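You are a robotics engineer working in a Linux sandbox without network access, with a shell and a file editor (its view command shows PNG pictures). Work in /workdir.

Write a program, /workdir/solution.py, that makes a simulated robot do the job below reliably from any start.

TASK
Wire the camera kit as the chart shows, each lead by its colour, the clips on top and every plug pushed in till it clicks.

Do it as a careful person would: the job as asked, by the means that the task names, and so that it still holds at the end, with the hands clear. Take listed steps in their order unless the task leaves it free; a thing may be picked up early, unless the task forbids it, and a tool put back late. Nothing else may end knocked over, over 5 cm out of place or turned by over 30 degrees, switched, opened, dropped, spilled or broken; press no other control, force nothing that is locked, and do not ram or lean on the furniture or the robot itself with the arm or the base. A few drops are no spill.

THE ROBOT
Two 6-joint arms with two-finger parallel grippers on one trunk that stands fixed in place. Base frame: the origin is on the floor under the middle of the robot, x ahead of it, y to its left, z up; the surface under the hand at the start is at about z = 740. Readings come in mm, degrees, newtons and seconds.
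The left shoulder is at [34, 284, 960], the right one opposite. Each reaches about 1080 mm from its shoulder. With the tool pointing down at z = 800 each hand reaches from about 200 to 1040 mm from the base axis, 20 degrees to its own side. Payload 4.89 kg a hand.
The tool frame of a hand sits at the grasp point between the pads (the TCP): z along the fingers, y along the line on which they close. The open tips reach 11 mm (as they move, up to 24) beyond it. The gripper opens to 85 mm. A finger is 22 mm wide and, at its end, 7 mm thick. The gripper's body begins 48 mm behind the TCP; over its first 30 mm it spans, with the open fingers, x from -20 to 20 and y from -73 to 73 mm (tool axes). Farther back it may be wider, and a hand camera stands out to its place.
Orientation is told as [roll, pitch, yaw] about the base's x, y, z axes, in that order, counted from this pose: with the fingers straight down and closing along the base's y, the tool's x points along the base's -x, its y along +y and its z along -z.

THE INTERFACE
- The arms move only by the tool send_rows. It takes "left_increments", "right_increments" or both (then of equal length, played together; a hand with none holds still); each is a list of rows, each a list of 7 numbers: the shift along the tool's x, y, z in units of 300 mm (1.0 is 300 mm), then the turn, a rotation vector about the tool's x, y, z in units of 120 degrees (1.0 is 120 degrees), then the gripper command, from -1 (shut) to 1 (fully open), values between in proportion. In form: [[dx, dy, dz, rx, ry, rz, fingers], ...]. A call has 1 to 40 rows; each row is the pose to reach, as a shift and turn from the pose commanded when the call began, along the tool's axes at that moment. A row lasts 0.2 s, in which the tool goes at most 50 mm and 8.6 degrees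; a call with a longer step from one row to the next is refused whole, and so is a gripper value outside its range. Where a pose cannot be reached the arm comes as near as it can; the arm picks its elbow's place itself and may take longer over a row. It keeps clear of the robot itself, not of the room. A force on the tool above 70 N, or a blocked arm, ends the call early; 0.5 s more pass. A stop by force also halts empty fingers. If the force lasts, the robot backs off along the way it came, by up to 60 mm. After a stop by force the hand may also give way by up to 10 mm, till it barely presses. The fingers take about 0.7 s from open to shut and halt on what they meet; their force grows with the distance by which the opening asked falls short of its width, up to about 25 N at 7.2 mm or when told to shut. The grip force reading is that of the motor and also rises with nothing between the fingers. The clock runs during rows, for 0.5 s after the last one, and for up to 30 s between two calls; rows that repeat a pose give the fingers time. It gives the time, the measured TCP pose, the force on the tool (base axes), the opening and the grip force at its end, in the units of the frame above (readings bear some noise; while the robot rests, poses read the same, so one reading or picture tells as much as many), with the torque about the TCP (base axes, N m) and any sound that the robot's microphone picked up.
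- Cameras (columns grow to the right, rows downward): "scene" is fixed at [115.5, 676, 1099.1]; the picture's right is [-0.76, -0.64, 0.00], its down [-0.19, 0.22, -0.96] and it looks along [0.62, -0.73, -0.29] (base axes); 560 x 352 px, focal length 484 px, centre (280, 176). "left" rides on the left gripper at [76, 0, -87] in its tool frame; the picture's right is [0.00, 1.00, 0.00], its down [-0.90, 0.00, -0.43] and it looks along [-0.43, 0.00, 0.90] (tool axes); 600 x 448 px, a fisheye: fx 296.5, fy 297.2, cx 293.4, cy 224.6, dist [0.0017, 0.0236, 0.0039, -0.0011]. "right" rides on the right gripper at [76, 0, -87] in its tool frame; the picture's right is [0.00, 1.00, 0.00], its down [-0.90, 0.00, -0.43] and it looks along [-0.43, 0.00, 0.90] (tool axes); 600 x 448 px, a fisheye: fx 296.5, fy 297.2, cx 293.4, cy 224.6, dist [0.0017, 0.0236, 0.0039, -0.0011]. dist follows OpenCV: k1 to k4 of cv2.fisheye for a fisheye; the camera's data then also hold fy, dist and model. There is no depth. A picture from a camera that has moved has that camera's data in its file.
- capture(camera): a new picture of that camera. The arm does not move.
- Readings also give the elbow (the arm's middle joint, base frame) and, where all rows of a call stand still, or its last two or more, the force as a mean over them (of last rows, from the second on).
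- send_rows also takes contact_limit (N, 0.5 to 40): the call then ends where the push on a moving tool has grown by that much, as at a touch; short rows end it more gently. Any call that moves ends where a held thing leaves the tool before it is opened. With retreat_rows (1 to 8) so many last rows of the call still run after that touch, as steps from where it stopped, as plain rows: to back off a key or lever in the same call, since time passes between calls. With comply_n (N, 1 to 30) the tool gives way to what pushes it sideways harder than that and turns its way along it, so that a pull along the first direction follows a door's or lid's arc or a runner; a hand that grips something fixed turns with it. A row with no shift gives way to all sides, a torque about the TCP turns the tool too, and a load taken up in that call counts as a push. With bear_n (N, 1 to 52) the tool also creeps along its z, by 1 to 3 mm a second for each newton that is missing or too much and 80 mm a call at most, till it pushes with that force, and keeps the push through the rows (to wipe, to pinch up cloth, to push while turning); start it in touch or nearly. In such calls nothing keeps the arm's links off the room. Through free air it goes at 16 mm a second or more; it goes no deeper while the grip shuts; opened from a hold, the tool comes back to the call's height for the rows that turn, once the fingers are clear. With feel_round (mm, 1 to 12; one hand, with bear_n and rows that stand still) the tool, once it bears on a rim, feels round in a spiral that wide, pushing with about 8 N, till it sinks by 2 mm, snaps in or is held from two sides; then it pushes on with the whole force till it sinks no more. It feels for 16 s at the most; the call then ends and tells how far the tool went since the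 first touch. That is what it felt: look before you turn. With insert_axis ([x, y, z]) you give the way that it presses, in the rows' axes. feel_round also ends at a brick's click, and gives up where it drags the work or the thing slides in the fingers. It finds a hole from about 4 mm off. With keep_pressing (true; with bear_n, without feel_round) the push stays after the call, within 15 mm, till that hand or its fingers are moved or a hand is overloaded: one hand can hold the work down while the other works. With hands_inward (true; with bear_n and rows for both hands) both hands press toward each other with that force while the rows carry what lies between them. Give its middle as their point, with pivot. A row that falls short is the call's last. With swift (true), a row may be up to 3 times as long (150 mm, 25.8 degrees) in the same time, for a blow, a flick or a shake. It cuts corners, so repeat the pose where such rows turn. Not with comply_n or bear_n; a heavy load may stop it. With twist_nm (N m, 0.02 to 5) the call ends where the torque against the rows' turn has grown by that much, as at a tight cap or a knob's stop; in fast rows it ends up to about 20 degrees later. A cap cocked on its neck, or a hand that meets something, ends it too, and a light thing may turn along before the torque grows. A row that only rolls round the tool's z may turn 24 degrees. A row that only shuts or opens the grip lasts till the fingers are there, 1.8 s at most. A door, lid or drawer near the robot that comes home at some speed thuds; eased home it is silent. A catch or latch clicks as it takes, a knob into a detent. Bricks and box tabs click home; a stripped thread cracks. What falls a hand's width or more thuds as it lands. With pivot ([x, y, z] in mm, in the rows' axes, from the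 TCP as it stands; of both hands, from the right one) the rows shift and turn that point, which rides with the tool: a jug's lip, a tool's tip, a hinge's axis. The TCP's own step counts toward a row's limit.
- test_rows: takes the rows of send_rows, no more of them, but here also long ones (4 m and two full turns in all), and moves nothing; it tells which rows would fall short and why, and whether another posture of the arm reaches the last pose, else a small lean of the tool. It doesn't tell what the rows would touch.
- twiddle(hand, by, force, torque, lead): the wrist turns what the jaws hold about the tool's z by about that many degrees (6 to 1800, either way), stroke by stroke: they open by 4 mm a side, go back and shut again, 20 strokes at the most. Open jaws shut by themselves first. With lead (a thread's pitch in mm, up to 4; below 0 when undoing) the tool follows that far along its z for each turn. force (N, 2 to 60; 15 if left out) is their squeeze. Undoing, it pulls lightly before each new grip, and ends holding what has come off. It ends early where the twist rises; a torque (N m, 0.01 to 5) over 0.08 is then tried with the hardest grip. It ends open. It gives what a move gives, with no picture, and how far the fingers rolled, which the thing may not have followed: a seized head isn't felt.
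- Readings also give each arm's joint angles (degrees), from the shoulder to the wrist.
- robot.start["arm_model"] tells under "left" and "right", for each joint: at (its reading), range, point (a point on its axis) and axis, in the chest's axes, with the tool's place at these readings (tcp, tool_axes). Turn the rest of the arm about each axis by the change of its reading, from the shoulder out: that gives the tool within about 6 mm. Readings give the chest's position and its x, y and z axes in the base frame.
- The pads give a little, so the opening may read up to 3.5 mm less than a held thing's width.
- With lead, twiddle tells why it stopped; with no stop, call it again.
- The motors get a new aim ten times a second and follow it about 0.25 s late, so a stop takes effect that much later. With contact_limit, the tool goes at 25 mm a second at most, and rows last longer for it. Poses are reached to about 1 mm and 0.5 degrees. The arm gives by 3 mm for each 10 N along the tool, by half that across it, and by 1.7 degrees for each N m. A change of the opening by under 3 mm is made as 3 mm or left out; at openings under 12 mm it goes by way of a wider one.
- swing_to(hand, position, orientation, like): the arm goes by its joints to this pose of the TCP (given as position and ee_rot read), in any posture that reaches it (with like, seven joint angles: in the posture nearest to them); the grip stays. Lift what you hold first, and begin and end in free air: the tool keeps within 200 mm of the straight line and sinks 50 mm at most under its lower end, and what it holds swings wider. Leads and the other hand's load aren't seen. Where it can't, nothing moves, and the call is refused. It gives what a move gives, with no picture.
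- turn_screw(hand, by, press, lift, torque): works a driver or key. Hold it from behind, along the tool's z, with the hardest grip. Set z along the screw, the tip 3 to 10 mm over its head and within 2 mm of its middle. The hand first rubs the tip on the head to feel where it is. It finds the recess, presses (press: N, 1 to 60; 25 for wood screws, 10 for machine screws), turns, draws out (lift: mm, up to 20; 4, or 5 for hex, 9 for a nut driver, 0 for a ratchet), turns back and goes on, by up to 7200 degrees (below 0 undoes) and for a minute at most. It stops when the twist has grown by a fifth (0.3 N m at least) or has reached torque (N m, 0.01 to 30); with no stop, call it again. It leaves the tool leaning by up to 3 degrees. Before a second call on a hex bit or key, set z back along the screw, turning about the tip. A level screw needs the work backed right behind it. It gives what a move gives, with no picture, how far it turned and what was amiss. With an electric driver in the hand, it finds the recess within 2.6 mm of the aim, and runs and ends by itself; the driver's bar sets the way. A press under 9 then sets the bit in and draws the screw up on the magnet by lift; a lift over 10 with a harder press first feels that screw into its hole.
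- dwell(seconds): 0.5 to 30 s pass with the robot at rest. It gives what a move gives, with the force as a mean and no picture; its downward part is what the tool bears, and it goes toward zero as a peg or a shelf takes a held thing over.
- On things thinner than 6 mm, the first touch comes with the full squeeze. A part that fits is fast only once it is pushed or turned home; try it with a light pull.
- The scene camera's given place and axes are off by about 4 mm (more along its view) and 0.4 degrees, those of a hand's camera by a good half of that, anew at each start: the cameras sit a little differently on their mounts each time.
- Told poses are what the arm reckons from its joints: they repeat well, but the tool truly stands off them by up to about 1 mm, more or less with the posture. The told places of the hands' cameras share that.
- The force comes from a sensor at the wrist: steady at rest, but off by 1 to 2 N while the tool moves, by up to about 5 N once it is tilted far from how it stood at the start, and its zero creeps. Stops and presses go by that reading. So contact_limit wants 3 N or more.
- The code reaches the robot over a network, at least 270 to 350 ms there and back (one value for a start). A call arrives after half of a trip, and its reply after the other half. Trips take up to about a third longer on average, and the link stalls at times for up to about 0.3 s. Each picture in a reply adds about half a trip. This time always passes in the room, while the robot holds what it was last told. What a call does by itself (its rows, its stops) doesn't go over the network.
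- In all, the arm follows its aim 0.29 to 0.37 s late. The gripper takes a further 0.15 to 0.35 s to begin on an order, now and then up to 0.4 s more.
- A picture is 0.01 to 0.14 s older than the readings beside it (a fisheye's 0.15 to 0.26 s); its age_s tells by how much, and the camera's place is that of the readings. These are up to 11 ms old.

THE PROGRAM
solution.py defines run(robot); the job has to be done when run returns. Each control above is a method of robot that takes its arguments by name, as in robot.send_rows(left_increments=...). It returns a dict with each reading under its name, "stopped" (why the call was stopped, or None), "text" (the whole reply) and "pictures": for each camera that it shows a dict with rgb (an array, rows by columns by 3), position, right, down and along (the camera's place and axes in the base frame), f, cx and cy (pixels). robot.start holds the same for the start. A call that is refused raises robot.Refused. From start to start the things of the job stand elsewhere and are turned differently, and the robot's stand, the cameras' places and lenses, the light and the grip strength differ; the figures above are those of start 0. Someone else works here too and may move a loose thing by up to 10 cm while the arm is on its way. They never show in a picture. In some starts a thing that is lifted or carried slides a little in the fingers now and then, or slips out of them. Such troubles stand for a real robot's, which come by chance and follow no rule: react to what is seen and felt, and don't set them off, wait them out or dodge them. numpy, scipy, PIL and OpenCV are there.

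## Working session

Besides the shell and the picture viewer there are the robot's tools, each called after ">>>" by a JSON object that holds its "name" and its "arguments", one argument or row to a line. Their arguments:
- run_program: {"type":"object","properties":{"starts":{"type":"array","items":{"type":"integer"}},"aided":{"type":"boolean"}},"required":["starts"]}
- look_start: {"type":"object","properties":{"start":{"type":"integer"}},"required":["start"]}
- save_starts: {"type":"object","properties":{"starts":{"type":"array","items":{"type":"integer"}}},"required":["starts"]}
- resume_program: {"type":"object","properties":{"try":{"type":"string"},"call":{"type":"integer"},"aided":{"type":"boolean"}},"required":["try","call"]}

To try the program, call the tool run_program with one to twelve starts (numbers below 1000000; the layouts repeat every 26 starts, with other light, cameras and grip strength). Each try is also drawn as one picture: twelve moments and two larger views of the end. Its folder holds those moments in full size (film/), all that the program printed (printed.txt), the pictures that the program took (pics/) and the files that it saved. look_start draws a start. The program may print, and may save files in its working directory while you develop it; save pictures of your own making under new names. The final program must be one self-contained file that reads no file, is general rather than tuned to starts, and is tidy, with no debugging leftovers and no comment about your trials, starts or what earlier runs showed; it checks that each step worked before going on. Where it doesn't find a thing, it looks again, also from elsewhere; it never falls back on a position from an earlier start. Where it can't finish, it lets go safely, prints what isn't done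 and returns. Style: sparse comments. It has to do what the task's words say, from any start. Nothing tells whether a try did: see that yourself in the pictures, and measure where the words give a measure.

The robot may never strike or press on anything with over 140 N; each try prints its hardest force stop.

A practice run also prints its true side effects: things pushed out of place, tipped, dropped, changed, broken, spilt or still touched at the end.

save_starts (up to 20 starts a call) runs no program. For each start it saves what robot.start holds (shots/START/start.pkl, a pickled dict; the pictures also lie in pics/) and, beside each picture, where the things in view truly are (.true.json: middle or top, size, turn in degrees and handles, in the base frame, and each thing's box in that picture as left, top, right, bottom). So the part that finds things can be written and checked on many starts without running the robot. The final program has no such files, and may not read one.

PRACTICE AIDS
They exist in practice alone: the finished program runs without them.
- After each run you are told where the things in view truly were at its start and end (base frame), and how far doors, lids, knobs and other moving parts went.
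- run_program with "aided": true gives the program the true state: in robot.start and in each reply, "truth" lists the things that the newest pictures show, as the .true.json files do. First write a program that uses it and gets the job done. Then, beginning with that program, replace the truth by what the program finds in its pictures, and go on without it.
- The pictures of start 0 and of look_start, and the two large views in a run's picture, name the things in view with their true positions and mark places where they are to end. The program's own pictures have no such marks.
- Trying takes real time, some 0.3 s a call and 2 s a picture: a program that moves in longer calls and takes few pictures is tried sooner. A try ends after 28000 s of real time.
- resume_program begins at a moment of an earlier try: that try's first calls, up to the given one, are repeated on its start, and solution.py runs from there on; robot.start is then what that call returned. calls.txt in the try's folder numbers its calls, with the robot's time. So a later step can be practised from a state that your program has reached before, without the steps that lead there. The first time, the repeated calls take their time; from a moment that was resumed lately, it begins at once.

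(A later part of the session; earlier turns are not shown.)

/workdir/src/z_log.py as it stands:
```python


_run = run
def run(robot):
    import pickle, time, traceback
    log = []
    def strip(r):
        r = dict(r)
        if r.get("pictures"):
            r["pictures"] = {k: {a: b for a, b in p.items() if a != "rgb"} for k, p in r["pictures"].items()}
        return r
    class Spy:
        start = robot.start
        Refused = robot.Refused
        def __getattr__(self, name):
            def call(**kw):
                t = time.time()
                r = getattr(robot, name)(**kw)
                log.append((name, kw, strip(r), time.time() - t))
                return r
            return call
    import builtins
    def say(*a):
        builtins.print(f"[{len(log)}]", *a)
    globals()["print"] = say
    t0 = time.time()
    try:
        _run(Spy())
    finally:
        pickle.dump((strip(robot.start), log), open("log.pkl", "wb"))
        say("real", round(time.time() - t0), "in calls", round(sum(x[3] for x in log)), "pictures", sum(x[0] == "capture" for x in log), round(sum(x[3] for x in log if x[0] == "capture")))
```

```bash
cd /workdir && ls && cat build.sh && wc -l src/*.py && cat src/a_head.py src/b_cam.py
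```

```text
__pycache__
base.py
build.sh
cal.py
dbg.py
geo.py
lib.py
mont.py
pics
runs
shots
show.py
solution.py
src
start0
t1.py
v
#!/bin/bash
cd /workdir; cat src/[a-y]_*.py > solution.py; [ "$1" = final ] || cat src/z_log.py >> solution.py; python3 -m py_compile solution.py && wc -l solution.py
   65 src/a_head.py
  116 src/b_cam.py
  104 src/c_kit.py
  120 src/d_plug.py
  114 src/e_hand.py
  286 src/f_job.py
   31 src/z_log.py
  836 total
"""Wires the camera kit: five leads, each from its device to the switch, as on the chart.

Units are mm and degrees. Heights in the part models count from the table.
"""
from dataclasses import dataclass

import cv2
import numpy as np
from scipy.ndimage import map_coordinates
from scipy.optimize import least_squares
from scipy.spatial.transform import Rotation

CHART = {
    "red": ("DOOR", "port 1"),
    "yellow": ("YARD", "port 2"),
    "green": ("TILL", "port 4"),
    "blue": ("UPLINK", "RECORDER"),
    "black": ("DC IN", "SUPPLY"),
}

# The kit's front, counted to the left from the switch's port 1.
SOCKETS = {"DOOR": 294.0, "YARD": 190.0, "TILL": 86.0, "port 1": 0.0, "port 2": -29.0, "port 4": -87.0,
           "UPLINK": -116.3, "DC IN": -152.5, "RECORDER": -250.0, "SUPPLY": -437.5}
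# Right end, left end, depth, and the front's lightness and blueness against the table.
CASES = [(252, 336, 84, 0.0, 0.25), (148, 232, 84, 0.0, 0.25), (44, 128, 84, 0.0, 0.25),
         (-172, 20.5, 90, -0.9, 0.9), (-363, -196, 110, -1.2, 0.25), (-481, -393, 110, -0.3, 0.35)]
CASE_HEIGHT = 50.0
DOME_TOP = 100.0
SOCKET_HEIGHT = 26.0

TABLE = 740.0
TIP = 24.3
NARROW = 22.0
HOVER = 125.0
CAMERA_AT = np.array([76.0, 0.0, -87.0])
CAMERA_AXES = np.array([[0.0, 1.0, 0.0], [-0.9026, 0.0, -0.4305], [-0.4305, 0.0, 0.9026]])
UP = np.array([0.0, 0.0, 1.0])


def orientation(roll=0.0, pitch=0.0, yaw=0.0):
    return Rotation.from_euler("xyz", [roll, pitch, yaw], degrees=True).as_matrix() @ np.diag([-1.0, 1.0, -1.0])


def heading(yaw):
    """Level unit vectors ahead and to the left."""
    c, s = np.cos(np.radians(yaw)), np.sin(np.radians(yaw))
    return np.array([c, s, 0.0]), np.array([-s, c, 0.0])


def wrap(angle, period=360.0):
    return (angle + period / 2) % period - period / 2


def ramp(value, low, high):
    return np.clip((value - low) / (high - low), 0.0, 1.0)


def lattice(*axes):
    return np.stack(np.meshgrid(*axes, indexing="ij"), -1).astype(float)


def pixels(image, uv, order=1):
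    return map_coordinates(image, [uv[..., 1], uv[..., 0]], order=order, mode="nearest")


class Lens:
    """A fisheye camera at a pose."""

    def __init__(self, picture, origin, axes):
        self.picture, self.origin, self.axes = picture, origin, axes

    def project(self, points):
        p = self.picture
        q = (points - self.origin) @ self.axes.T
        radius = np.hypot(q[..., 0], q[..., 1]) + 1e-9
        angle = np.arctan2(radius, q[..., 2])
        scale = angle * np.polyval([*p["dist"][::-1], 1.0], angle ** 2) / radius
        return np.stack([p["f"] * q[..., 0] * scale + p["cx"], p["fy"] * q[..., 1] * scale + p["cy"]], -1)

    def sample(self, image, points, outside=0.0):
        uv = self.project(points).astype(np.float32)
        return cv2.remap(image, uv[..., 0], uv[..., 1], cv2.INTER_LINEAR, borderValue=outside)

    def outline(self, points):
        return cv2.convexHull(np.clip(self.project(points), -2000, 2000).round().astype(np.int32).reshape(-1, 2))


# Edges of an open pad in the tool frame, y from its face: ends, way to the brighter side, samples.
PAD_EDGES = [((-10.9, 0, -19), (-10.9, 0, 3), (-1, 0, 0), 8), ((-5, 0, 10.8), (6, 0, 10.8), (0, 0, 1), 5),
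             ((11, 2.1, -21), (11, 2.1, 6), (0, 1, 0), 8), ((11, 7.4, -21), (11, 7.4, -2), (0, -1, 0), 6),
             ((11, 3.4, -25.6), (11, 6.1, -25.6), (0, 0, 1), 4), ((10.5, 0.5, 9.6), (10.5, 1.3, 9.6), (0, 0, 1), 3)]


def locate_camera(picture, opening):
    """The camera's place in the tool frame from the open pads' edges, and how well they match (0 to 1)."""
    points, bright, along = [], [], []
    for mirror in ([1, 1, 1], [1, -1, 1]):
        for start, end, way, count in PAD_EDGES:
            points += list((np.linspace(start, end, count) + [0, opening / 2, 0]) * mirror)
            bright += [np.multiply(way, mirror)] * count
            along += [np.subtract(end, start) * mirror] * count
    points = np.array(points)
    lens = Lens(picture, CAMERA_AT, CAMERA_AXES)
    uv = lens.project(points)
    normal = (lens.project(points + 0.01 * np.array(along)) - uv)[:, ::-1] * [-1, 1]
    normal *= np.sign(((lens.project(points + 0.1 * np.array(bright)) - uv) * normal).sum(1))[:, None]
    normal /= np.linalg.norm(normal, axis=1, keepdims=True)

    grey = cv2.GaussianBlur(picture["rgb"].astype(np.float32).mean(2), (0, 0), 0.8)
    light = np.log(grey + 15)
    span = np.arange(-8, 8.1, 0.5)
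    shifts = lattice(span, span, span).reshape(-1, 1, 3)
    uv = lens.project(points - shifts)
    score = np.clip(pixels(light, uv + 1.3 * normal) - pixels(light, uv - 1.3 * normal), -0.3, 0.3).mean(1) / 0.3
    shift = shifts[score.argmax(), 0]

    steps = np.arange(-2.5, 2.51, 0.1)
    across = lens.project(points - shift)[:, None] + steps[:, None] * normal[:, None]
    rise = pixels(grey, across + 0.7 * normal[:, None], 3) - pixels(grey, across - 0.7 * normal[:, None], 3)
    edges = across[np.arange(len(points)), rise.argmax(1)]
    clear = rise.max(1) > 3
    fit = least_squares(lambda s: ((lens.project(points - s) - edges) * normal).sum(1) * clear,
                        shift, loss="soft_l1", f_scale=0.3)
    return CAMERA_AT + fit.x, score.max()


class View(Lens):
    """A hand camera's picture, with maps of how much each pixel looks like each lead."""

    # Direction of each colour from the table's, in log(R/G) and log(B/G), and how far it has to lie.
    HUES = {"red": (12, 0.14, 0.34), "yellow": (-92, 0.08, 0.18), "green": (-158, 0.14, 0.34), "blue": (135, 0.38, 0.56)}
    NARROW_GRIPPER = np.array([(243, 236), (344, 236), (372, 284), (440, 300), (530, 448), (57, 448), (147, 300), (215, 284)])

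    def __init__(self, picture, origin, axes):
        super().__init__(picture, origin, axes)
        rgb = picture["rgb"]
        logs = np.log(cv2.GaussianBlur(rgb.astype(np.float32), (0, 0), 0.7) + 8)
        self.light = np.log(cv2.GaussianBlur(rgb.astype(np.float32).mean(2), (0, 0), 0.6) + 10)
        rows, columns = np.indices(rgb.shape[:2])
        self.free = (np.hypot(columns - picture["cx"], rows - picture["cy"]) < 325).astype(np.float32)
        cv2.fillPoly(self.free, [self.NARROW_GRIPPER], 0.0)
        self.chroma = logs[..., [0, 2]] - logs[..., 1:2]
        self.maps = self.things = None

    def classify(self, hidden):
        """Works out the colour maps; hidden lists point sets whose outlines aren't table."""
        for points in hidden:
            cv2.fillConvexPoly(self.free, self.outline(points), 0.0)
        free = self.free > 0
        if free.sum() < 1000:
            free = np.ones_like(free)
        chroma = self.chroma - np.median(self.chroma[free], axis=0)
        plain = (free & (np.linalg.norm(chroma, axis=2) < 0.09)).astype(np.float32)
        weight = cv2.GaussianBlur(plain, (0, 0), 12) + 1e-3
        chroma -= cv2.GaussianBlur(chroma * plain[..., None], (0, 0), 12) / weight[..., None]
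        weight = cv2.GaussianBlur(plain, (0, 0), 7) + 1e-4
        dark = (cv2.GaussianBlur(self.light * plain, (0, 0), 7) + 1e-4 * np.median(self.light[free])) / weight - self.light

        size = np.linalg.norm(chroma, axis=2)
        hue = np.degrees(np.arctan2(chroma[..., 1], chroma[..., 0]))
        maps = {}
        for name, (way, low, high) in self.HUES.items():
            strength = size * ramp(np.abs(wrap(hue - way)), 40, 25)
            peak = np.clip(cv2.dilate(strength, np.ones((5, 5))), 1e-3, 0.7)
            maps[name] = ramp(strength / peak, 0.25, 0.6) * ramp(peak, low, high)
        coloured = cv2.dilate(np.max(list(maps.values()), 0), np.ones((5, 5)))
        bluish = (chroma[..., 1] - chroma[..., 0]) / np.sqrt(2)
        maps["black"] = np.maximum(ramp(dark, 0.05, 0.3) * ramp(bluish, 0.02, 0.1), ramp(dark, 0.7, 1.0)) * (1 - coloured)
        lead = np.max(list(maps.values()), 0)
        self.things = (np.maximum(ramp(size, 0.08, 0.18), lead) * self.free).astype(np.float32)
        # Glare and clips leave pale gaps in a plug's colour.
        pale = ramp(size, 0.06, 0.14) * (1 - lead)
        disk = cv2.getStructuringElement(cv2.MORPH_ELLIPSE, (19, 19))
        self.maps = {name: ((m + pale * cv2.morphologyEx(m * self.free, cv2.MORPH_CLOSE, disk)) * self.free).astype(np.float32)
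                     for name, m in maps.items()}
        self.tint = chroma

    def others(self, colour):
        return np.max([m for name, m in self.maps.items() if name != colour], 0)
```

```bash
cd /workdir && cat src/c_kit.py src/d_plug.py
```

```text
@dataclass
class Kit:
    """The row of devices: the foot of the front under port 1, and the way into the sockets."""
    origin: np.ndarray
    yaw: float

    def place(self, local):
        return self.origin + np.asarray(local, float) @ np.array([*heading(self.yaw), UP])

    def local(self, points):
        return (points - self.origin) @ np.array([*heading(self.yaw), UP]).T

    def socket(self, name):
        return self.place([0.0, SOCKETS[name], SOCKET_HEIGHT])

    def solids(self, plugged):
        """Boxes (low corner, high corner) in the kit's axes round the cases, domes and seated plugs."""
        boxes = [([0, right, 0], [depth, left, CASE_HEIGHT]) for right, left, depth, _, _ in CASES]
        for right, left, depth, _, _ in CASES[:3]:
            boxes.append(([4, right + 4, CASE_HEIGHT], [depth, left - 4, 66]))
            boxes.append(([11, right + 11, CASE_HEIGHT], [depth, left - 11, DOME_TOP]))
        boxes += [([-42, SOCKETS[name] - 7, SOCKET_HEIGHT - 7], [0, SOCKETS[name] + 7, SOCKET_HEIGHT + 9]) for name in plugged]
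        return np.array(boxes, float)

    def hidden(self, plugged):
        """Point sets round what hides the table."""
        sets = []
        for low, high in self.solids(plugged):
            for right in np.arange(low[1] - 2, high[1] + 2, 45):
                sets.append(self.place(lattice([low[0] - 2, high[0] + 2], [right, min(right + 46, high[1] + 2)], [low[2], high[2] + 2])))
        for right in np.arange(-700, 600, 50):
            sets.append(self.place(lattice([90, 200, 400, 1000], [right, right + 52], [0, 60])))
        return sets


def find_kit(views):
    """Matches the row's fronts, first by their colours along the foot, then by their edges."""
    step = 2.0
    plane = lattice(np.arange(560, 1080, step), np.arange(-900, 900, step), [TABLE])[:, :, 0]
    ahead, left = np.arange(-24, 24, step), np.arange(-500, 356, step)
    pattern = np.zeros((len(ahead), len(left), 2), np.float32)
    for right_end, left_end, _, light, blue in CASES:
        pattern[np.ix_(ahead > 1, (left > right_end) & (left < left_end))] = light, 2 * blue
    pattern -= pattern.mean((0, 1))

    looks = [np.dstack([v.light, 2 * (v.chroma[..., 1] - v.chroma[..., 0])]) for v in views]
    total, weight = 0.0, 1e-9
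    for view, look in zip(views, looks):
        seen = view.sample(view.free, plane) > 0.99
        flat = view.sample(look, plane)
        near = (seen / np.linalg.norm(plane - view.origin, axis=2) ** 12 * 1e32)[..., None]
        total, weight = total + near * (flat - np.median(flat[seen], axis=0)), weight + near
    match = cv2.matchTemplate((total / weight).astype(np.float32), pattern, cv2.TM_CCOEFF_NORMED)
    i, j = np.unravel_index(np.nanargmax(match), match.shape)
    if match[i, j] < 0.6:
        return None
    rough = plane[i, j] - [ahead[0], left[0], 0]

    inside, outside = [], []
    for right_end, left_end, _, _, _ in CASES:
        for y in np.arange(right_end + 5, left_end - 4, 6):
            inside += [(0, y, 4)]
            outside += [(-2, y, 0)]
        for z in (5, 9, 13):
            inside += [(0, right_end + 2, z), (0, left_end - 2, z)]
            outside += [(0, right_end - 2, z), (0, left_end + 2, z)]

    def contrast(kit):
        score = 0.0
        for view, look in zip(views, looks):
            a, b = kit.place([inside]), kit.place([outside])
            near = np.abs(a[..., 1] - view.origin[1]) < 330
            change = np.linalg.norm(view.sample(look, a) - view.sample(look, b), axis=-1)
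            score += (np.minimum(change, 1.5) * view.sample(view.free, a) * near).sum()
        return score

    kit = Kit(rough, 0.0)
    for size in (2.0, 0.5):
        span = size * np.arange(-3, 4)
        kit = max((Kit(kit.origin + [x, y, 0], kit.yaw + turn / 5) for x in span for y in span for turn in span[1:-1]), key=contrast)
    return kit


def find_socket(view, kit, name, expected, reach=6.0):
    """Where the socket's dark mouth is, and its contrast (0 to 1); the height is taken as expected."""
    ahead, left = heading(kit.yaw)
    if name in CHART["black"]:
        angles = np.linspace(0, 2 * np.pi, 24, endpoint=False)
        outward = np.outer(np.cos(angles), left) + np.outer(np.sin(angles), UP)
        rim = 3.0 * outward
    else:
        rim, outward = [], []
        for side in (1, -1):
            rim += [t * left + side * 4.4 * UP for t in np.linspace(-5, 5, 8)]
            rim += [side * 6.2 * left + t * UP for t in np.linspace(-3.3, 3.3, 6)]
            outward += [side * UP] * 8 + [side * left] * 6
    gap = 0.55 * np.array(outward)
    span = np.arange(-reach, reach + 0.1, 0.2)
    spots = expected + lattice(span, span).reshape(-1, 1, 2) @ np.array([ahead, left])
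    step = pixels(view.light, view.project(spots + rim + gap)) - pixels(view.light, view.project(spots + rim - gap))
    score = np.clip(step, -0.4, 0.4).mean(1) / 0.4
    return spots[score > 0.97 * score.max(), 0].mean(0) if score.max() > 0 else expected, score.max()


@dataclass
class Shape:
    """A plug along its axis, from the point that the fingers take."""
    rear: float
    front: float
    tip: float
    half_width: float
    half_height: float
    keyed: bool

    def sections(self):
        """Level slices of the coloured parts: rear, front, half width, height."""
        h = self.half_height
        if self.keyed:
            body = [(self.rear, self.front, self.half_width, z) for z in np.linspace(0.7, 2 * h - 0.7, 4)]
        else:
            body = [(self.rear, self.front, h * np.cos(a), h + h * np.sin(a)) for a in np.radians([-60, -30, 0, 30, 60])]
        return body + [(self.rear - 5, self.rear + 3, 3.7, h), (self.rear - 10, self.rear, 3.0, h), (self.rear - 22, self.rear, 2.2, h)]


RJ45 = Shape(rear=-10.0, front=16.0, tip=28.5, half_width=7.0, half_height=6.0, keyed=True)
BARREL = Shape(rear=-11.0, front=17.0, tip=26.0, half_width=6.5, half_height=6.5, keyed=False)


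def shape_of(colour):
    return BARREL if colour == "black" else RJ45


@dataclass
class Plug:
    colour: str
    at: np.ndarray
    yaw: float
    score: float
    view: View


def silhouette(shape, spot, yaw, points, eye):
    """Signed distance of points on a level plane from the plug's outline as seen from the eye."""
    ahead, left = heading(yaw)
    offset = points - spot
    lean = (spot - eye) / (eye[2] - spot[2])
    along, across = offset @ ahead, offset @ left
    distance = np.inf
    for rear, front, half, height in shape.sections():
        shift = lean * (TABLE + height - spot[2])
        a = np.abs(along - shift @ ahead - (rear + front) / 2) - (front - rear) / 2 + 1.5
        b = np.abs(across - shift @ left) - half + 1.5
        distance = np.minimum(distance, np.hypot(np.maximum(a, 0), np.maximum(b, 0)) + np.minimum(np.maximum(a, b), 0) - 1.5)
    return distance


def fit_plug(view, colour, spot, known):
    """Fits the plug's outline to the colour map near a spot; known weighs the pixels that tell."""
    shape = shape_of(colour)
    blur = max(0.5, np.linalg.norm(spot - view.origin) / 330)

    def drawn(at, yaw, points):
        return 1 / (1 + np.exp(np.clip(silhouette(shape, at, yaw, points, view.origin) / blur * 2, -30, 30)))

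    def patch(at, yaw, size):
        ahead, left = heading(yaw)
        grid = lattice(np.arange(-30 - size, 27 + size), np.arange(-13 - size, 14 + size))
        return grid, at + grid @ np.array([ahead, left])

    best = (-np.inf,)
    for yaw in range(-180, 180, 12):
        _, points = patch(spot, yaw, 12)
        model = drawn(spot, yaw, patch(spot, yaw, 0)[1]).astype(np.float32)
        signed = (2 * view.sample(view.maps[colour], points) - 0.8) * view.sample(known, points)
        match = cv2.matchTemplate(signed, model - 0.25, cv2.TM_CCORR)
        i, j = np.unravel_index(match.argmax(), match.shape)
        best = max(best, (match[i, j], yaw, tuple(points[i + 30, j + 13])))
    yaw, at = float(best[1]), np.array(best[2])

    for _ in range(2):
        grid, points = patch(at, yaw, 0)
        seen, weight = view.sample(view.maps[colour], points), view.sample(known, points)
        if shape.keyed:
            lean = (at - view.origin) / (view.origin[2] - at[2]) * 7 @ np.array(heading(yaw)).T
            weight = weight * ~((grid[..., 0] - lean[0] > shape.front - 10) & (np.abs(grid[..., 1] - lean[1]) < 3.8))
        fit = least_squares(lambda q: ((drawn(at + [q[0], q[1], 0], yaw + q[2], points) - seen) * weight).ravel(),
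                            np.zeros(3), loss="soft_l1", f_scale=0.4, max_nfev=12)
        at, yaw = at + [fit.x[0], fit.x[1], 0], yaw + fit.x[2]
    model = drawn(at, yaw, points)
    shared = (np.minimum(model, seen) * weight).sum()
    missing, extra = (np.maximum(model - seen, 0) * weight).sum(), (np.maximum(seen - model, 0) * weight).sum()
    score = shared / (shared + missing + 0.5 * extra + 0.2 * (model * (1 - weight)).sum() + 1e-6)
    return Plug(colour, at, wrap(yaw), score, view)


def find_plugs(view, colour, kit):
    """The loose plugs of one colour in a view, best first."""
    height = TABLE + shape_of(colour).half_height
    reach = min(1.5 * (view.origin[2] - TABLE), 520)
    plane = view.origin * [1, 1, 0] + lattice(np.arange(-reach, reach, 1.5), np.arange(-reach, reach, 1.5), [height])[:, :, 0]
    local = kit.local(plane)
    things = cv2.blur(view.sample(view.things, plane), (35, 35)) / (cv2.blur(view.sample(view.free, plane), (35, 35)) + 1e-3)
    usable = (things < 0.6) & (np.linalg.norm(plane - view.origin, axis=2) < 1.9 * (view.origin[2] - TABLE)) & (local[..., 0] > -520) & (local[..., 0] < 70)
    known = (view.free * (1 - cv2.dilate(view.others(colour), np.ones((3, 3))))).astype(np.float32)
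    disk = cv2.getStructuringElement(cv2.MORPH_ELLIPSE, (9, 9)).astype(np.float32)
    disk /= disk.sum()
    mass = cv2.filter2D(view.sample(view.maps[colour], plane) * usable, -1, disk)
    mass /= np.maximum(cv2.filter2D(view.sample(known, plane), -1, disk), 0.6)
    plugs = []
    for _ in range(5):
        i, j = np.unravel_index(mass.argmax(), mass.shape)
        if mass[i, j] < 0.55:
            break
        plug = fit_plug(view, colour, plane[i, j], known)
        cv2.circle(mass, (int(j), int(i)), 10, 0.0, -1)
        if plug.score > 0.5:
            plugs.append(plug)
    kept = []
    for plug in sorted(plugs, key=lambda p: -p.score):
        if all(np.linalg.norm(plug.at - other.at) > 12 for other in kept):
            kept.append(plug)
    return kept[:2]
```

```bash
cd /workdir && cat src/e_hand.py src/f_job.py src/z_log.py
```

```text
class Hand:
    """One arm with its gripper and camera; keeps track of the pose commanded."""

    def __init__(self, robot, side):
        self.robot, self.side = robot, side
        self.reply = robot.start
        self.at, self.axes = self.position, self.measured_axes
        self.opening = self.width
        self.heard = ""
        picture = robot.start["pictures"][side]
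        self.camera_at = CAMERA_AT
        self.told_offset = picture["position"] - self.position - self.tool_axes(picture) @ CAMERA_AT

    @property
    def position(self):
        return np.array(self.reply[self.side + "_position"], float)

    @property
    def measured_axes(self):
        return orientation(*self.reply[self.side + "_ee_rot"])

    @property
    def force(self):
        return np.array(self.reply[self.side + "_force"], float)

    @property
    def width(self):
        return self.reply[self.side + "_gripper_width"]

    @property
    def yaw(self):
        return np.degrees(np.arctan2(-self.axes[0, 1], self.axes[1, 1]))

    @staticmethod
    def tool_axes(picture):
        return Rotation.from_matrix(np.array([picture["right"], picture["down"], picture["along"]]).T @ CAMERA_AXES).as_matrix()

    def calibrate(self, picture):
        place, match = locate_camera(picture, self.width)
        if match > 0.7:
            self.camera_at = place
        return match > 0.7

    def look(self):
        picture = self.robot.capture(camera=self.side)["pictures"][self.side]
        axes = self.tool_axes(picture)
        tcp = picture["position"] - self.told_offset - axes @ CAMERA_AT
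        view = View(picture, tcp + axes @ self.camera_at, CAMERA_AXES @ axes.T)
        view.tcp, view.tool = tcp, axes
        return view

    def poses(self, stops, step):
        """Poses, a row apart, through stops of (position, yaw) or (position, yaw, pitch, roll)."""
        poses, at, axes = [], self.at, self.axes
        for position, *angles in stops:
            yaw, pitch, roll = [*angles, 0.0, 0.0][:3]
            goal = orientation(roll, pitch, yaw)
            turn = Rotation.from_matrix(axes.T @ goal).as_rotvec()
            count = max(1, int(np.ceil(max(np.linalg.norm(position - at) / step, np.degrees(np.linalg.norm(turn)) / 8))))
            for share in np.arange(1, count + 1) / count:
                poses.append((at + share * (position - at), axes @ Rotation.from_rotvec(share * turn).as_matrix()))
            at, axes = np.array(position, float), goal
        return poses

    def rows(self, poses):
        grip = float(np.clip(self.opening / 42.5 - 1, -1, 1))
        return [[*(self.axes.T @ (at - self.at) / 300).tolist(),
                 *(Rotation.from_matrix(self.axes.T @ axes).as_rotvec(degrees=True) / 120).tolist(), grip] for at, axes in poses]

    def arrived(self, reply, pose):
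        self.reply = reply
        self.heard += str(reply.get("heard") or "")
        at, axes = pose
        if reply["stopped"] or np.linalg.norm(at - self.position) > 12:
            self.at, self.axes = self.position, self.measured_axes
        elif np.linalg.norm(self.force) > 3:
            self.at, self.axes = at, axes
        else:
            slip = Rotation.from_matrix(axes.T @ self.measured_axes).as_rotvec()
            self.at, self.axes = at + 0.3 * (self.position - at), axes @ Rotation.from_rotvec(0.3 * slip).as_matrix()

    def move(self, *stops, step=40.0, opening=None, **options):
        """Goes through the stops; False if something ended the move early."""
        if opening is not None:
            self.opening = opening
        poses = self.poses(stops, step)
        while poses:
            part, poses = poses[:40], poses[40:]
            self.arrived(self.robot.send_rows(**{self.side + "_increments": self.rows(part)}, **options), part[-1])
            if self.reply["stopped"]:
                return False
        return True

    def grip(self, opening):
        self.opening = opening
        pose = (self.at, self.axes)
        self.arrived(self.robot.send_rows(**{self.side + "_increments": self.rows([pose])}), pose)


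def move_together(robot, plans):
    """Moves both hands at once; plans maps a hand to its stops."""
    paths = {hand: hand.poses(stops, 45.0) for hand, stops in plans.items()}
    count = max(len(path) for path in paths.values())
    paths = {hand: path + path[-1:] * (count - len(path)) for hand, path in paths.items()}
    for first in range(0, count, 40):
        parts = {hand: path[first:first + 40] for hand, path in paths.items()}
        reply = robot.send_rows(**{hand.side + "_increments": hand.rows(part) for hand, part in parts.items()})
        for hand, part in parts.items():
            hand.arrived(reply, part[-1])
        if reply["stopped"]:
            return False
    return True


# Boxes round the nearly shut gripper: along the plug, half width, and height over the fingertips.
GRIPPER = [(-11, 11, 22, 0, 38), (-20, 20, 26, 38, 72), (-14, 14, 44, 42, 72), (-20, 20, 70, 72, 102),
           (-45, 45, 70, 102, 130), (-105, -40, 25, 85, 130)]
GRIPPER_POINTS = np.vstack([lattice(np.linspace(back, front, 7), np.linspace(-half, half, 13), np.linspace(low, high, 6)).reshape(-1, 3)
                            for back, front, half, low, high in GRIPPER])


class Job:
    def __init__(self, robot):
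        self.robot = robot
        self.left, self.right = Hand(robot, "left"), Hand(robot, "right")
        self.kit = None
        self.plugged = set()
        self.loose = {colour: [] for colour in CHART}

    # Looking

    def survey(self):
        for hand in (self.left, self.right):
            hand.calibrate(self.robot.start["pictures"][hand.side])
            hand.opening = NARROW
        for x, y, z, pitch in ((640, 40, 1030, -22), (600, -60, 1060, -30), (620, 140, 1000, -12)):
            move_together(self.robot, {self.left: [(np.array([x, y + 230, z]), 0, pitch)],
                                       self.right: [(np.array([x, y - 230, z]), 0, pitch)]})
            views = [self.left.look(), self.right.look()]
            self.kit = find_kit(views)
            if self.kit:
                for view in views:
                    self.note(view)
                return True
        return False

    def note(self, view):
        """Brings the list of loose plugs up to date with a view."""
        view.classify(self.kit.hidden(self.plugged))
        for colour, sockets in CHART.items():
            wanted = sum(name not in self.plugged for name in sockets)
            found = [p for p in find_plugs(view, colour, self.kit) if p.score > 0.62] if wanted else []
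            earlier = [p for p in self.loose[colour] if all(np.linalg.norm(p.at - q.at) > 25 for q in found)
                       and not self.in_plain_sight(p, view)]
            self.loose[colour] = (found + earlier)[:wanted]

    @staticmethod
    def in_plain_sight(plug, view):
        around = plug.at + lattice([-25, 0, 25], [-25, 0, 25], [0])[:, :, 0]
        return view.sample(view.free, around).min() > 0.9 and np.linalg.norm(plug.at - view.origin) < 300

    def hand_for(self, *points):
        """The hand on that side, with the other one out of its way."""
        hand, idle = (self.left, self.right) if np.mean([p[1] for p in points]) > 0 else (self.right, self.left)
        self.park(idle)
        return hand

    def park(self, hand):
        rest = np.array([520.0, 520.0 if hand is self.left else -520.0, TABLE + 290])
        if np.linalg.norm(hand.at - rest) > 20:
            hand.move((self.above(hand.at, hand), hand.yaw), (rest, 0), step=48)

    @staticmethod
    def above(point, hand):
        return np.array([point[0], point[1], max(hand.at[2], TABLE + HOVER)])

    def hover(self, hand, spot, yaw):
        yaw = wrap(yaw, 180) if abs(yaw) > 125 else yaw
        goal = spot + 12 * heading(yaw)[0]
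        goal[2] = TABLE + HOVER
        rise = [(self.above(hand.at, hand), hand.yaw)] if hand.at[2] < TABLE + HOVER - 5 else []
        hand.move(*rise, (goal, yaw), opening=NARROW)
        view = hand.look()
        self.note(view)
        return view

    def search(self, colour, wanted):
        """Looks over the table from high up until enough plugs of the colour are seen."""
        middle = np.mean([SOCKETS[name] for name in CHART[colour]])
        for height, back in ((240, 130), (280, 280)):
            for y in sorted((-440, -220, 0, 220, 400), key=lambda y: abs(y - middle)):
                goal = self.kit.place([-back, y, height])
                hand = self.hand_for(goal)
                hand.move((self.above(hand.at, hand), hand.yaw), (goal, self.kit.yaw, -12), opening=NARROW)
                self.note(hand.look())
                if len(self.loose[colour]) >= wanted:
                    return

    def close_look(self, plug, socket):
        """The hand over the plug and the plug as seen from there; None if it isn't there."""
        for _ in range(3):
            hand = self.hand_for(plug.at, self.kit.socket(socket))
            view = self.hover(hand, plug.at, plug.yaw)
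            seen = [p for p in self.loose[plug.colour] if p.view is view]
            if not seen:
                return hand, None
            last, plug = plug, min(seen, key=lambda p: np.linalg.norm(p.at - plug.at))
            if np.linalg.norm(plug.at - last.at) < 22 and abs(wrap(plug.yaw - last.yaw)) < 35:
                return hand, plug
        return hand, None

    # Choosing a hold

    def collides(self, spot, yaw, lift=0.0):
        ahead, left = heading(yaw)
        points = self.kit.local(spot * [1, 1, 0] + UP * (TABLE + lift) + GRIPPER_POINTS @ np.array([ahead, left, UP]))
        boxes = self.kit.solids(self.plugged)
        return bool(np.any(np.all((points[:, None] > boxes[:, 0] - 1.5) & (points[:, None] < boxes[:, 1] + 1.5), axis=2)))

    def cable(self, plug):
        """Points and headings along the lead, 5 mm apart, from the plug's strain relief back."""
        view = plug.view
        trail = view.maps[plug.colour] + 0.3 * view.others(plug.colour)
        spot, yaw = plug.at - 20 * heading(plug.yaw)[0], plug.yaw
        path = []
        for i in range(32):
            spot[2] = TABLE + max(2.5, 6 - 0.4 * i)
            turns = np.arange(-20, 21, 2.5)
            rays = np.array([spot - np.outer(np.arange(3, 16), heading(yaw + turn)[0]) for turn in turns])
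            score = view.sample(trail, rays).mean(1)
            if score.max() < 0.25:
                break
            yaw += turns[score > 0.9 * score.max()].mean() * 0.7
            spot = spot - 5 * heading(yaw)[0]
            across = spot + np.outer(np.arange(-4, 4.1, 0.5), heading(yaw)[1])
            weight = view.sample(view.maps[plug.colour], across[None])[0] + 0.02
            spot = (spot + weight @ across / weight.sum()) / 2
            path.append((spot.copy(), yaw))
        return path

    def clutter(self, plug, spot, yaw, half_width):
        """The area (mm2) of other things where the fingers would come down and shut."""
        view = plug.view
        grid = lattice(np.arange(-13.0, 13.5), np.arange(-20.0, 20.5))
        points = spot + grid @ np.array(heading(yaw))
        own = silhouette(shape_of(plug.colour), plug.at, plug.yaw, points, view.origin) < 2.5
        own |= np.abs(grid[..., 1]) < half_width + 3
        foreign = view.sample(view.others(plug.colour), points)
        return float(np.where(own, foreign * (foreign > 0.6), view.sample(view.things, points)).sum())

    # Handling

    def take(self, hand, spot, yaw, width):
        """Sets the fingertips on the table round a spot and shuts them; the height of the hold, or None."""
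        level = spot * [1, 1, 0]
        hand.move((level + UP * (hand.at[2] - 20), yaw), (level + UP * (TABLE + TIP + 17), yaw), step=30, opening=NARROW)
        touched = not hand.move((level + UP * (TABLE + TIP - 5), yaw), step=4, contact_limit=5)
        floor = hand.position[2]
        if touched and floor < TABLE + TIP + 2.2:
            hand.move((level + UP * (floor + 0.8), yaw))
            hand.grip(0.0)
            if width - 2.6 < hand.width < width + 1.5:
                return hand.position[2]
            hand.grip(NARROW)
        print(f"no hold at {spot[:2].round()}: fingertips {floor - TABLE - TIP:.1f} mm up, opening {hand.width}")
        self.withdraw(hand)
        return None

    def withdraw(self, hand):
        hand.move((hand.at + 25 * UP, hand.yaw), (self.above(hand.at, hand), hand.yaw), step=25)

    def carry(self, hand, goal, yaw):
        """Takes the held plug low over the table and clear of the seated plugs to a goal."""
        start, end = self.kit.local(hand.at), self.kit.local(goal)
        height = TIP + 34
        lane = min(-85.0, end[0])
        stops = [([start[0], start[1], height], hand.yaw)]
        if start[0] > lane:
            stops.append(([lane, start[1], height], hand.yaw))
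        stops += [([lane, end[1], height], yaw), (end, yaw)]
        return hand.move(*[(self.kit.place(point), angle) for point, angle in stops], step=22)

    def put_down(self, hand, level):
        spot = self.kit.place([-150, self.kit.local(hand.at)[1], 0])
        spot[2] = level + 14
        self.carry(hand, spot, self.kit.yaw)
        hand.move((spot - 14 * UP, self.kit.yaw), step=4, contact_limit=5)
        hand.grip(NARROW)
        self.withdraw(hand)

    def drag(self, hand, plug):
        """Pulls a plug that can't be taken where it lies to a free place."""
        shape = shape_of(plug.colour)
        ahead = heading(plug.yaw)[0]
        holds = [(plug.at + s * ahead, plug.yaw, 2 * shape.half_width) for s in (0, -5, -10, -15, 5, 10, 15, 20)]
        holds += [(spot, yaw, 5.0) for spot, yaw in self.cable(plug)[3:]]
        for spot, yaw, width in holds:
            hand_yaw = wrap(yaw, 180)
            if self.clutter(plug, spot, yaw, width / 2) < 8 and not self.collides(spot, hand_yaw):
                level = self.take(hand, spot, hand_yaw, width)
                if level is None:
                    return
                goal = spot - 70 * heading(yaw)[0]
                goal[2] = level + 3
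                hand.move((hand.at + 3 * UP, hand_yaw), (goal, hand_yaw), step=12)
                hand.move((goal - 3 * UP, hand_yaw), step=4, contact_limit=5)
                hand.grip(NARROW)
                self.withdraw(hand)
                plug.at = plug.at - 70 * heading(yaw)[0]
                return
        print(f"no free hold on the {plug.colour} lead")

    def insert(self, hand, colour, socket, level):
        """Takes the held plug to the socket and pushes it home; True at the click."""
        shape, kit = shape_of(colour), self.kit
        ahead, left = heading(kit.yaw)
        height = level + SOCKET_HEIGHT - shape.half_height
        mouth = kit.socket(socket)
        stand = mouth - (shape.tip + 20) * ahead
        stand[2] = height
        if not self.carry(hand, stand, kit.yaw) or hand.width < 2 * shape.half_width - 2.5:
            print(f"lost the {colour} plug on the way")
            return False
        view = hand.look()
        mouth, match = find_socket(view, kit, socket, mouth)
        print(socket, "seen", (mouth - kit.socket(socket)).round(1), round(match, 2))
        if match < 0.4:
            return False
        touch = mouth - shape.tip * ahead
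        touch[2] = height
        for dy, dz in ((0, 0), (0, 2.5), (0, -2.5), (2.5, 0), (-2.5, 0)):
            aim = touch + dy * left + dz * UP
            hand.move((aim - 6 * ahead, kit.yaw), step=10)
            aim = aim + (aim - 6 * ahead - hand.position) * [0, 1, 1] + (hand.at - aim + 6 * ahead) * [0, 1, 1]
            hand.heard = ""
            hand.move((aim - 3 * ahead, kit.yaw), (aim + 8 * ahead, kit.yaw), step=2, contact_limit=10)
            depth = (hand.position - touch) @ ahead
            print(" in", dy, dz, round(depth, 1), hand.force, hand.heard)
            if depth < 3:
                continue
            hand.move((aim + 24 * ahead, kit.yaw), step=2, contact_limit=24)
            depth = (hand.position - touch) @ ahead
            print(" home", round(depth, 1), (hand.position - touch).round(1), hand.force, hand.heard)
            if "snap" in hand.heard or "click" in hand.heard:
                return True
        hand.move((stand, kit.yaw), step=5)
        return False

    def connect(self, colour):
        """One try at plugging in an end of the lead."""
        open_sockets = [name for name in CHART[colour] if name not in self.plugged]
        if len(self.loose[colour]) < len(open_sockets):
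            self.search(colour, len(open_sockets))
        if not self.loose[colour]:
            return
        plugs = sorted(self.loose[colour], key=lambda p: -self.kit.local(p.at)[1])
        pairs = list(zip(plugs, open_sockets))
        if len(pairs) == 2 and sum(self.kit.local(p.at)[1] - SOCKETS[name] for p, name in pairs) > 0:
            pairs.reverse()
        plug, socket = pairs[0]
        hand, plug = self.close_look(plug, socket)
        if plug is None:
            return
        shape = shape_of(colour)
        clutter = self.clutter(plug, plug.at, plug.yaw, shape.half_width)
        print(colour, socket, plug.at.round(1), round(plug.yaw), round(plug.score, 2), "clutter", round(clutter), self.collides(plug.at, plug.yaw))
        if clutter > 8 or abs(plug.yaw) > 125 or self.collides(plug.at, plug.yaw):
            self.drag(hand, plug)
            return
        level = self.take(hand, plug.at, plug.yaw, 2 * shape.half_width)
        if level is None:
            return
        hand.look()
        self.loose[colour].remove(plug)
        if self.insert(hand, colour, socket, level):
            self.plugged.add(socket)
            hand.grip(NARROW)
            self.withdraw(hand)
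        elif hand.width > 5:
            self.put_down(hand, level)
        else:
            hand.grip(NARROW)
            self.withdraw(hand)

    def work(self):
        if not self.survey():
            print("not done: the kit wasn't found")
            return
        print(self.kit, {c: [(p.at[:2].round().tolist(), round(p.yaw)) for p in v] for c, v in self.loose.items()})
        for colour, sockets in CHART.items():
            for _ in range(6):
                if not self.plugged.issuperset(sockets):
                    self.connect(colour)
        self.park(self.left)
        self.park(self.right)
        print("not done:", [name for name in SOCKETS if name not in self.plugged])


def run(robot):
    Job(robot).work()


_run = run
def run(robot):
    import pickle, time, traceback
    log = []
    def strip(r):
        r = dict(r)
        if r.get("pictures"):
            r["pictures"] = {k: {a: b for a, b in p.items() if a != "rgb"} for k, p in r["pictures"].items()}
        return r
    class Spy:
        start = robot.start
        Refused = robot.Refused
        def __getattr__(self, name):
            def call(**kw):
                t = time.time()
                r = getattr(robot, name)(**kw)
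                log.append((name, kw, strip(r), time.time() - t))
                return r
            return call
    import builtins
    def say(*a):
        builtins.print(f"[{len(log)}]", *a)
    globals()["print"] = say
    t0 = time.time()
    try:
        _run(Spy())
    finally:
        pickle.dump((strip(robot.start), log), open("log.pkl", "wb"))
        say("real", round(time.time() - t0), "in calls", round(sum(x[3] for x in log)), "pictures", sum(x[0] == "capture" for x in log), round(sum(x[3] for x in log if x[0] == "capture")))
```

```bash
cd /workdir && sed -i 's/^@dataclass$/@dataclass(eq=False)/' src/c_kit.py src/d_plug.py && ./build.sh
```

```text
836 solution.py
```

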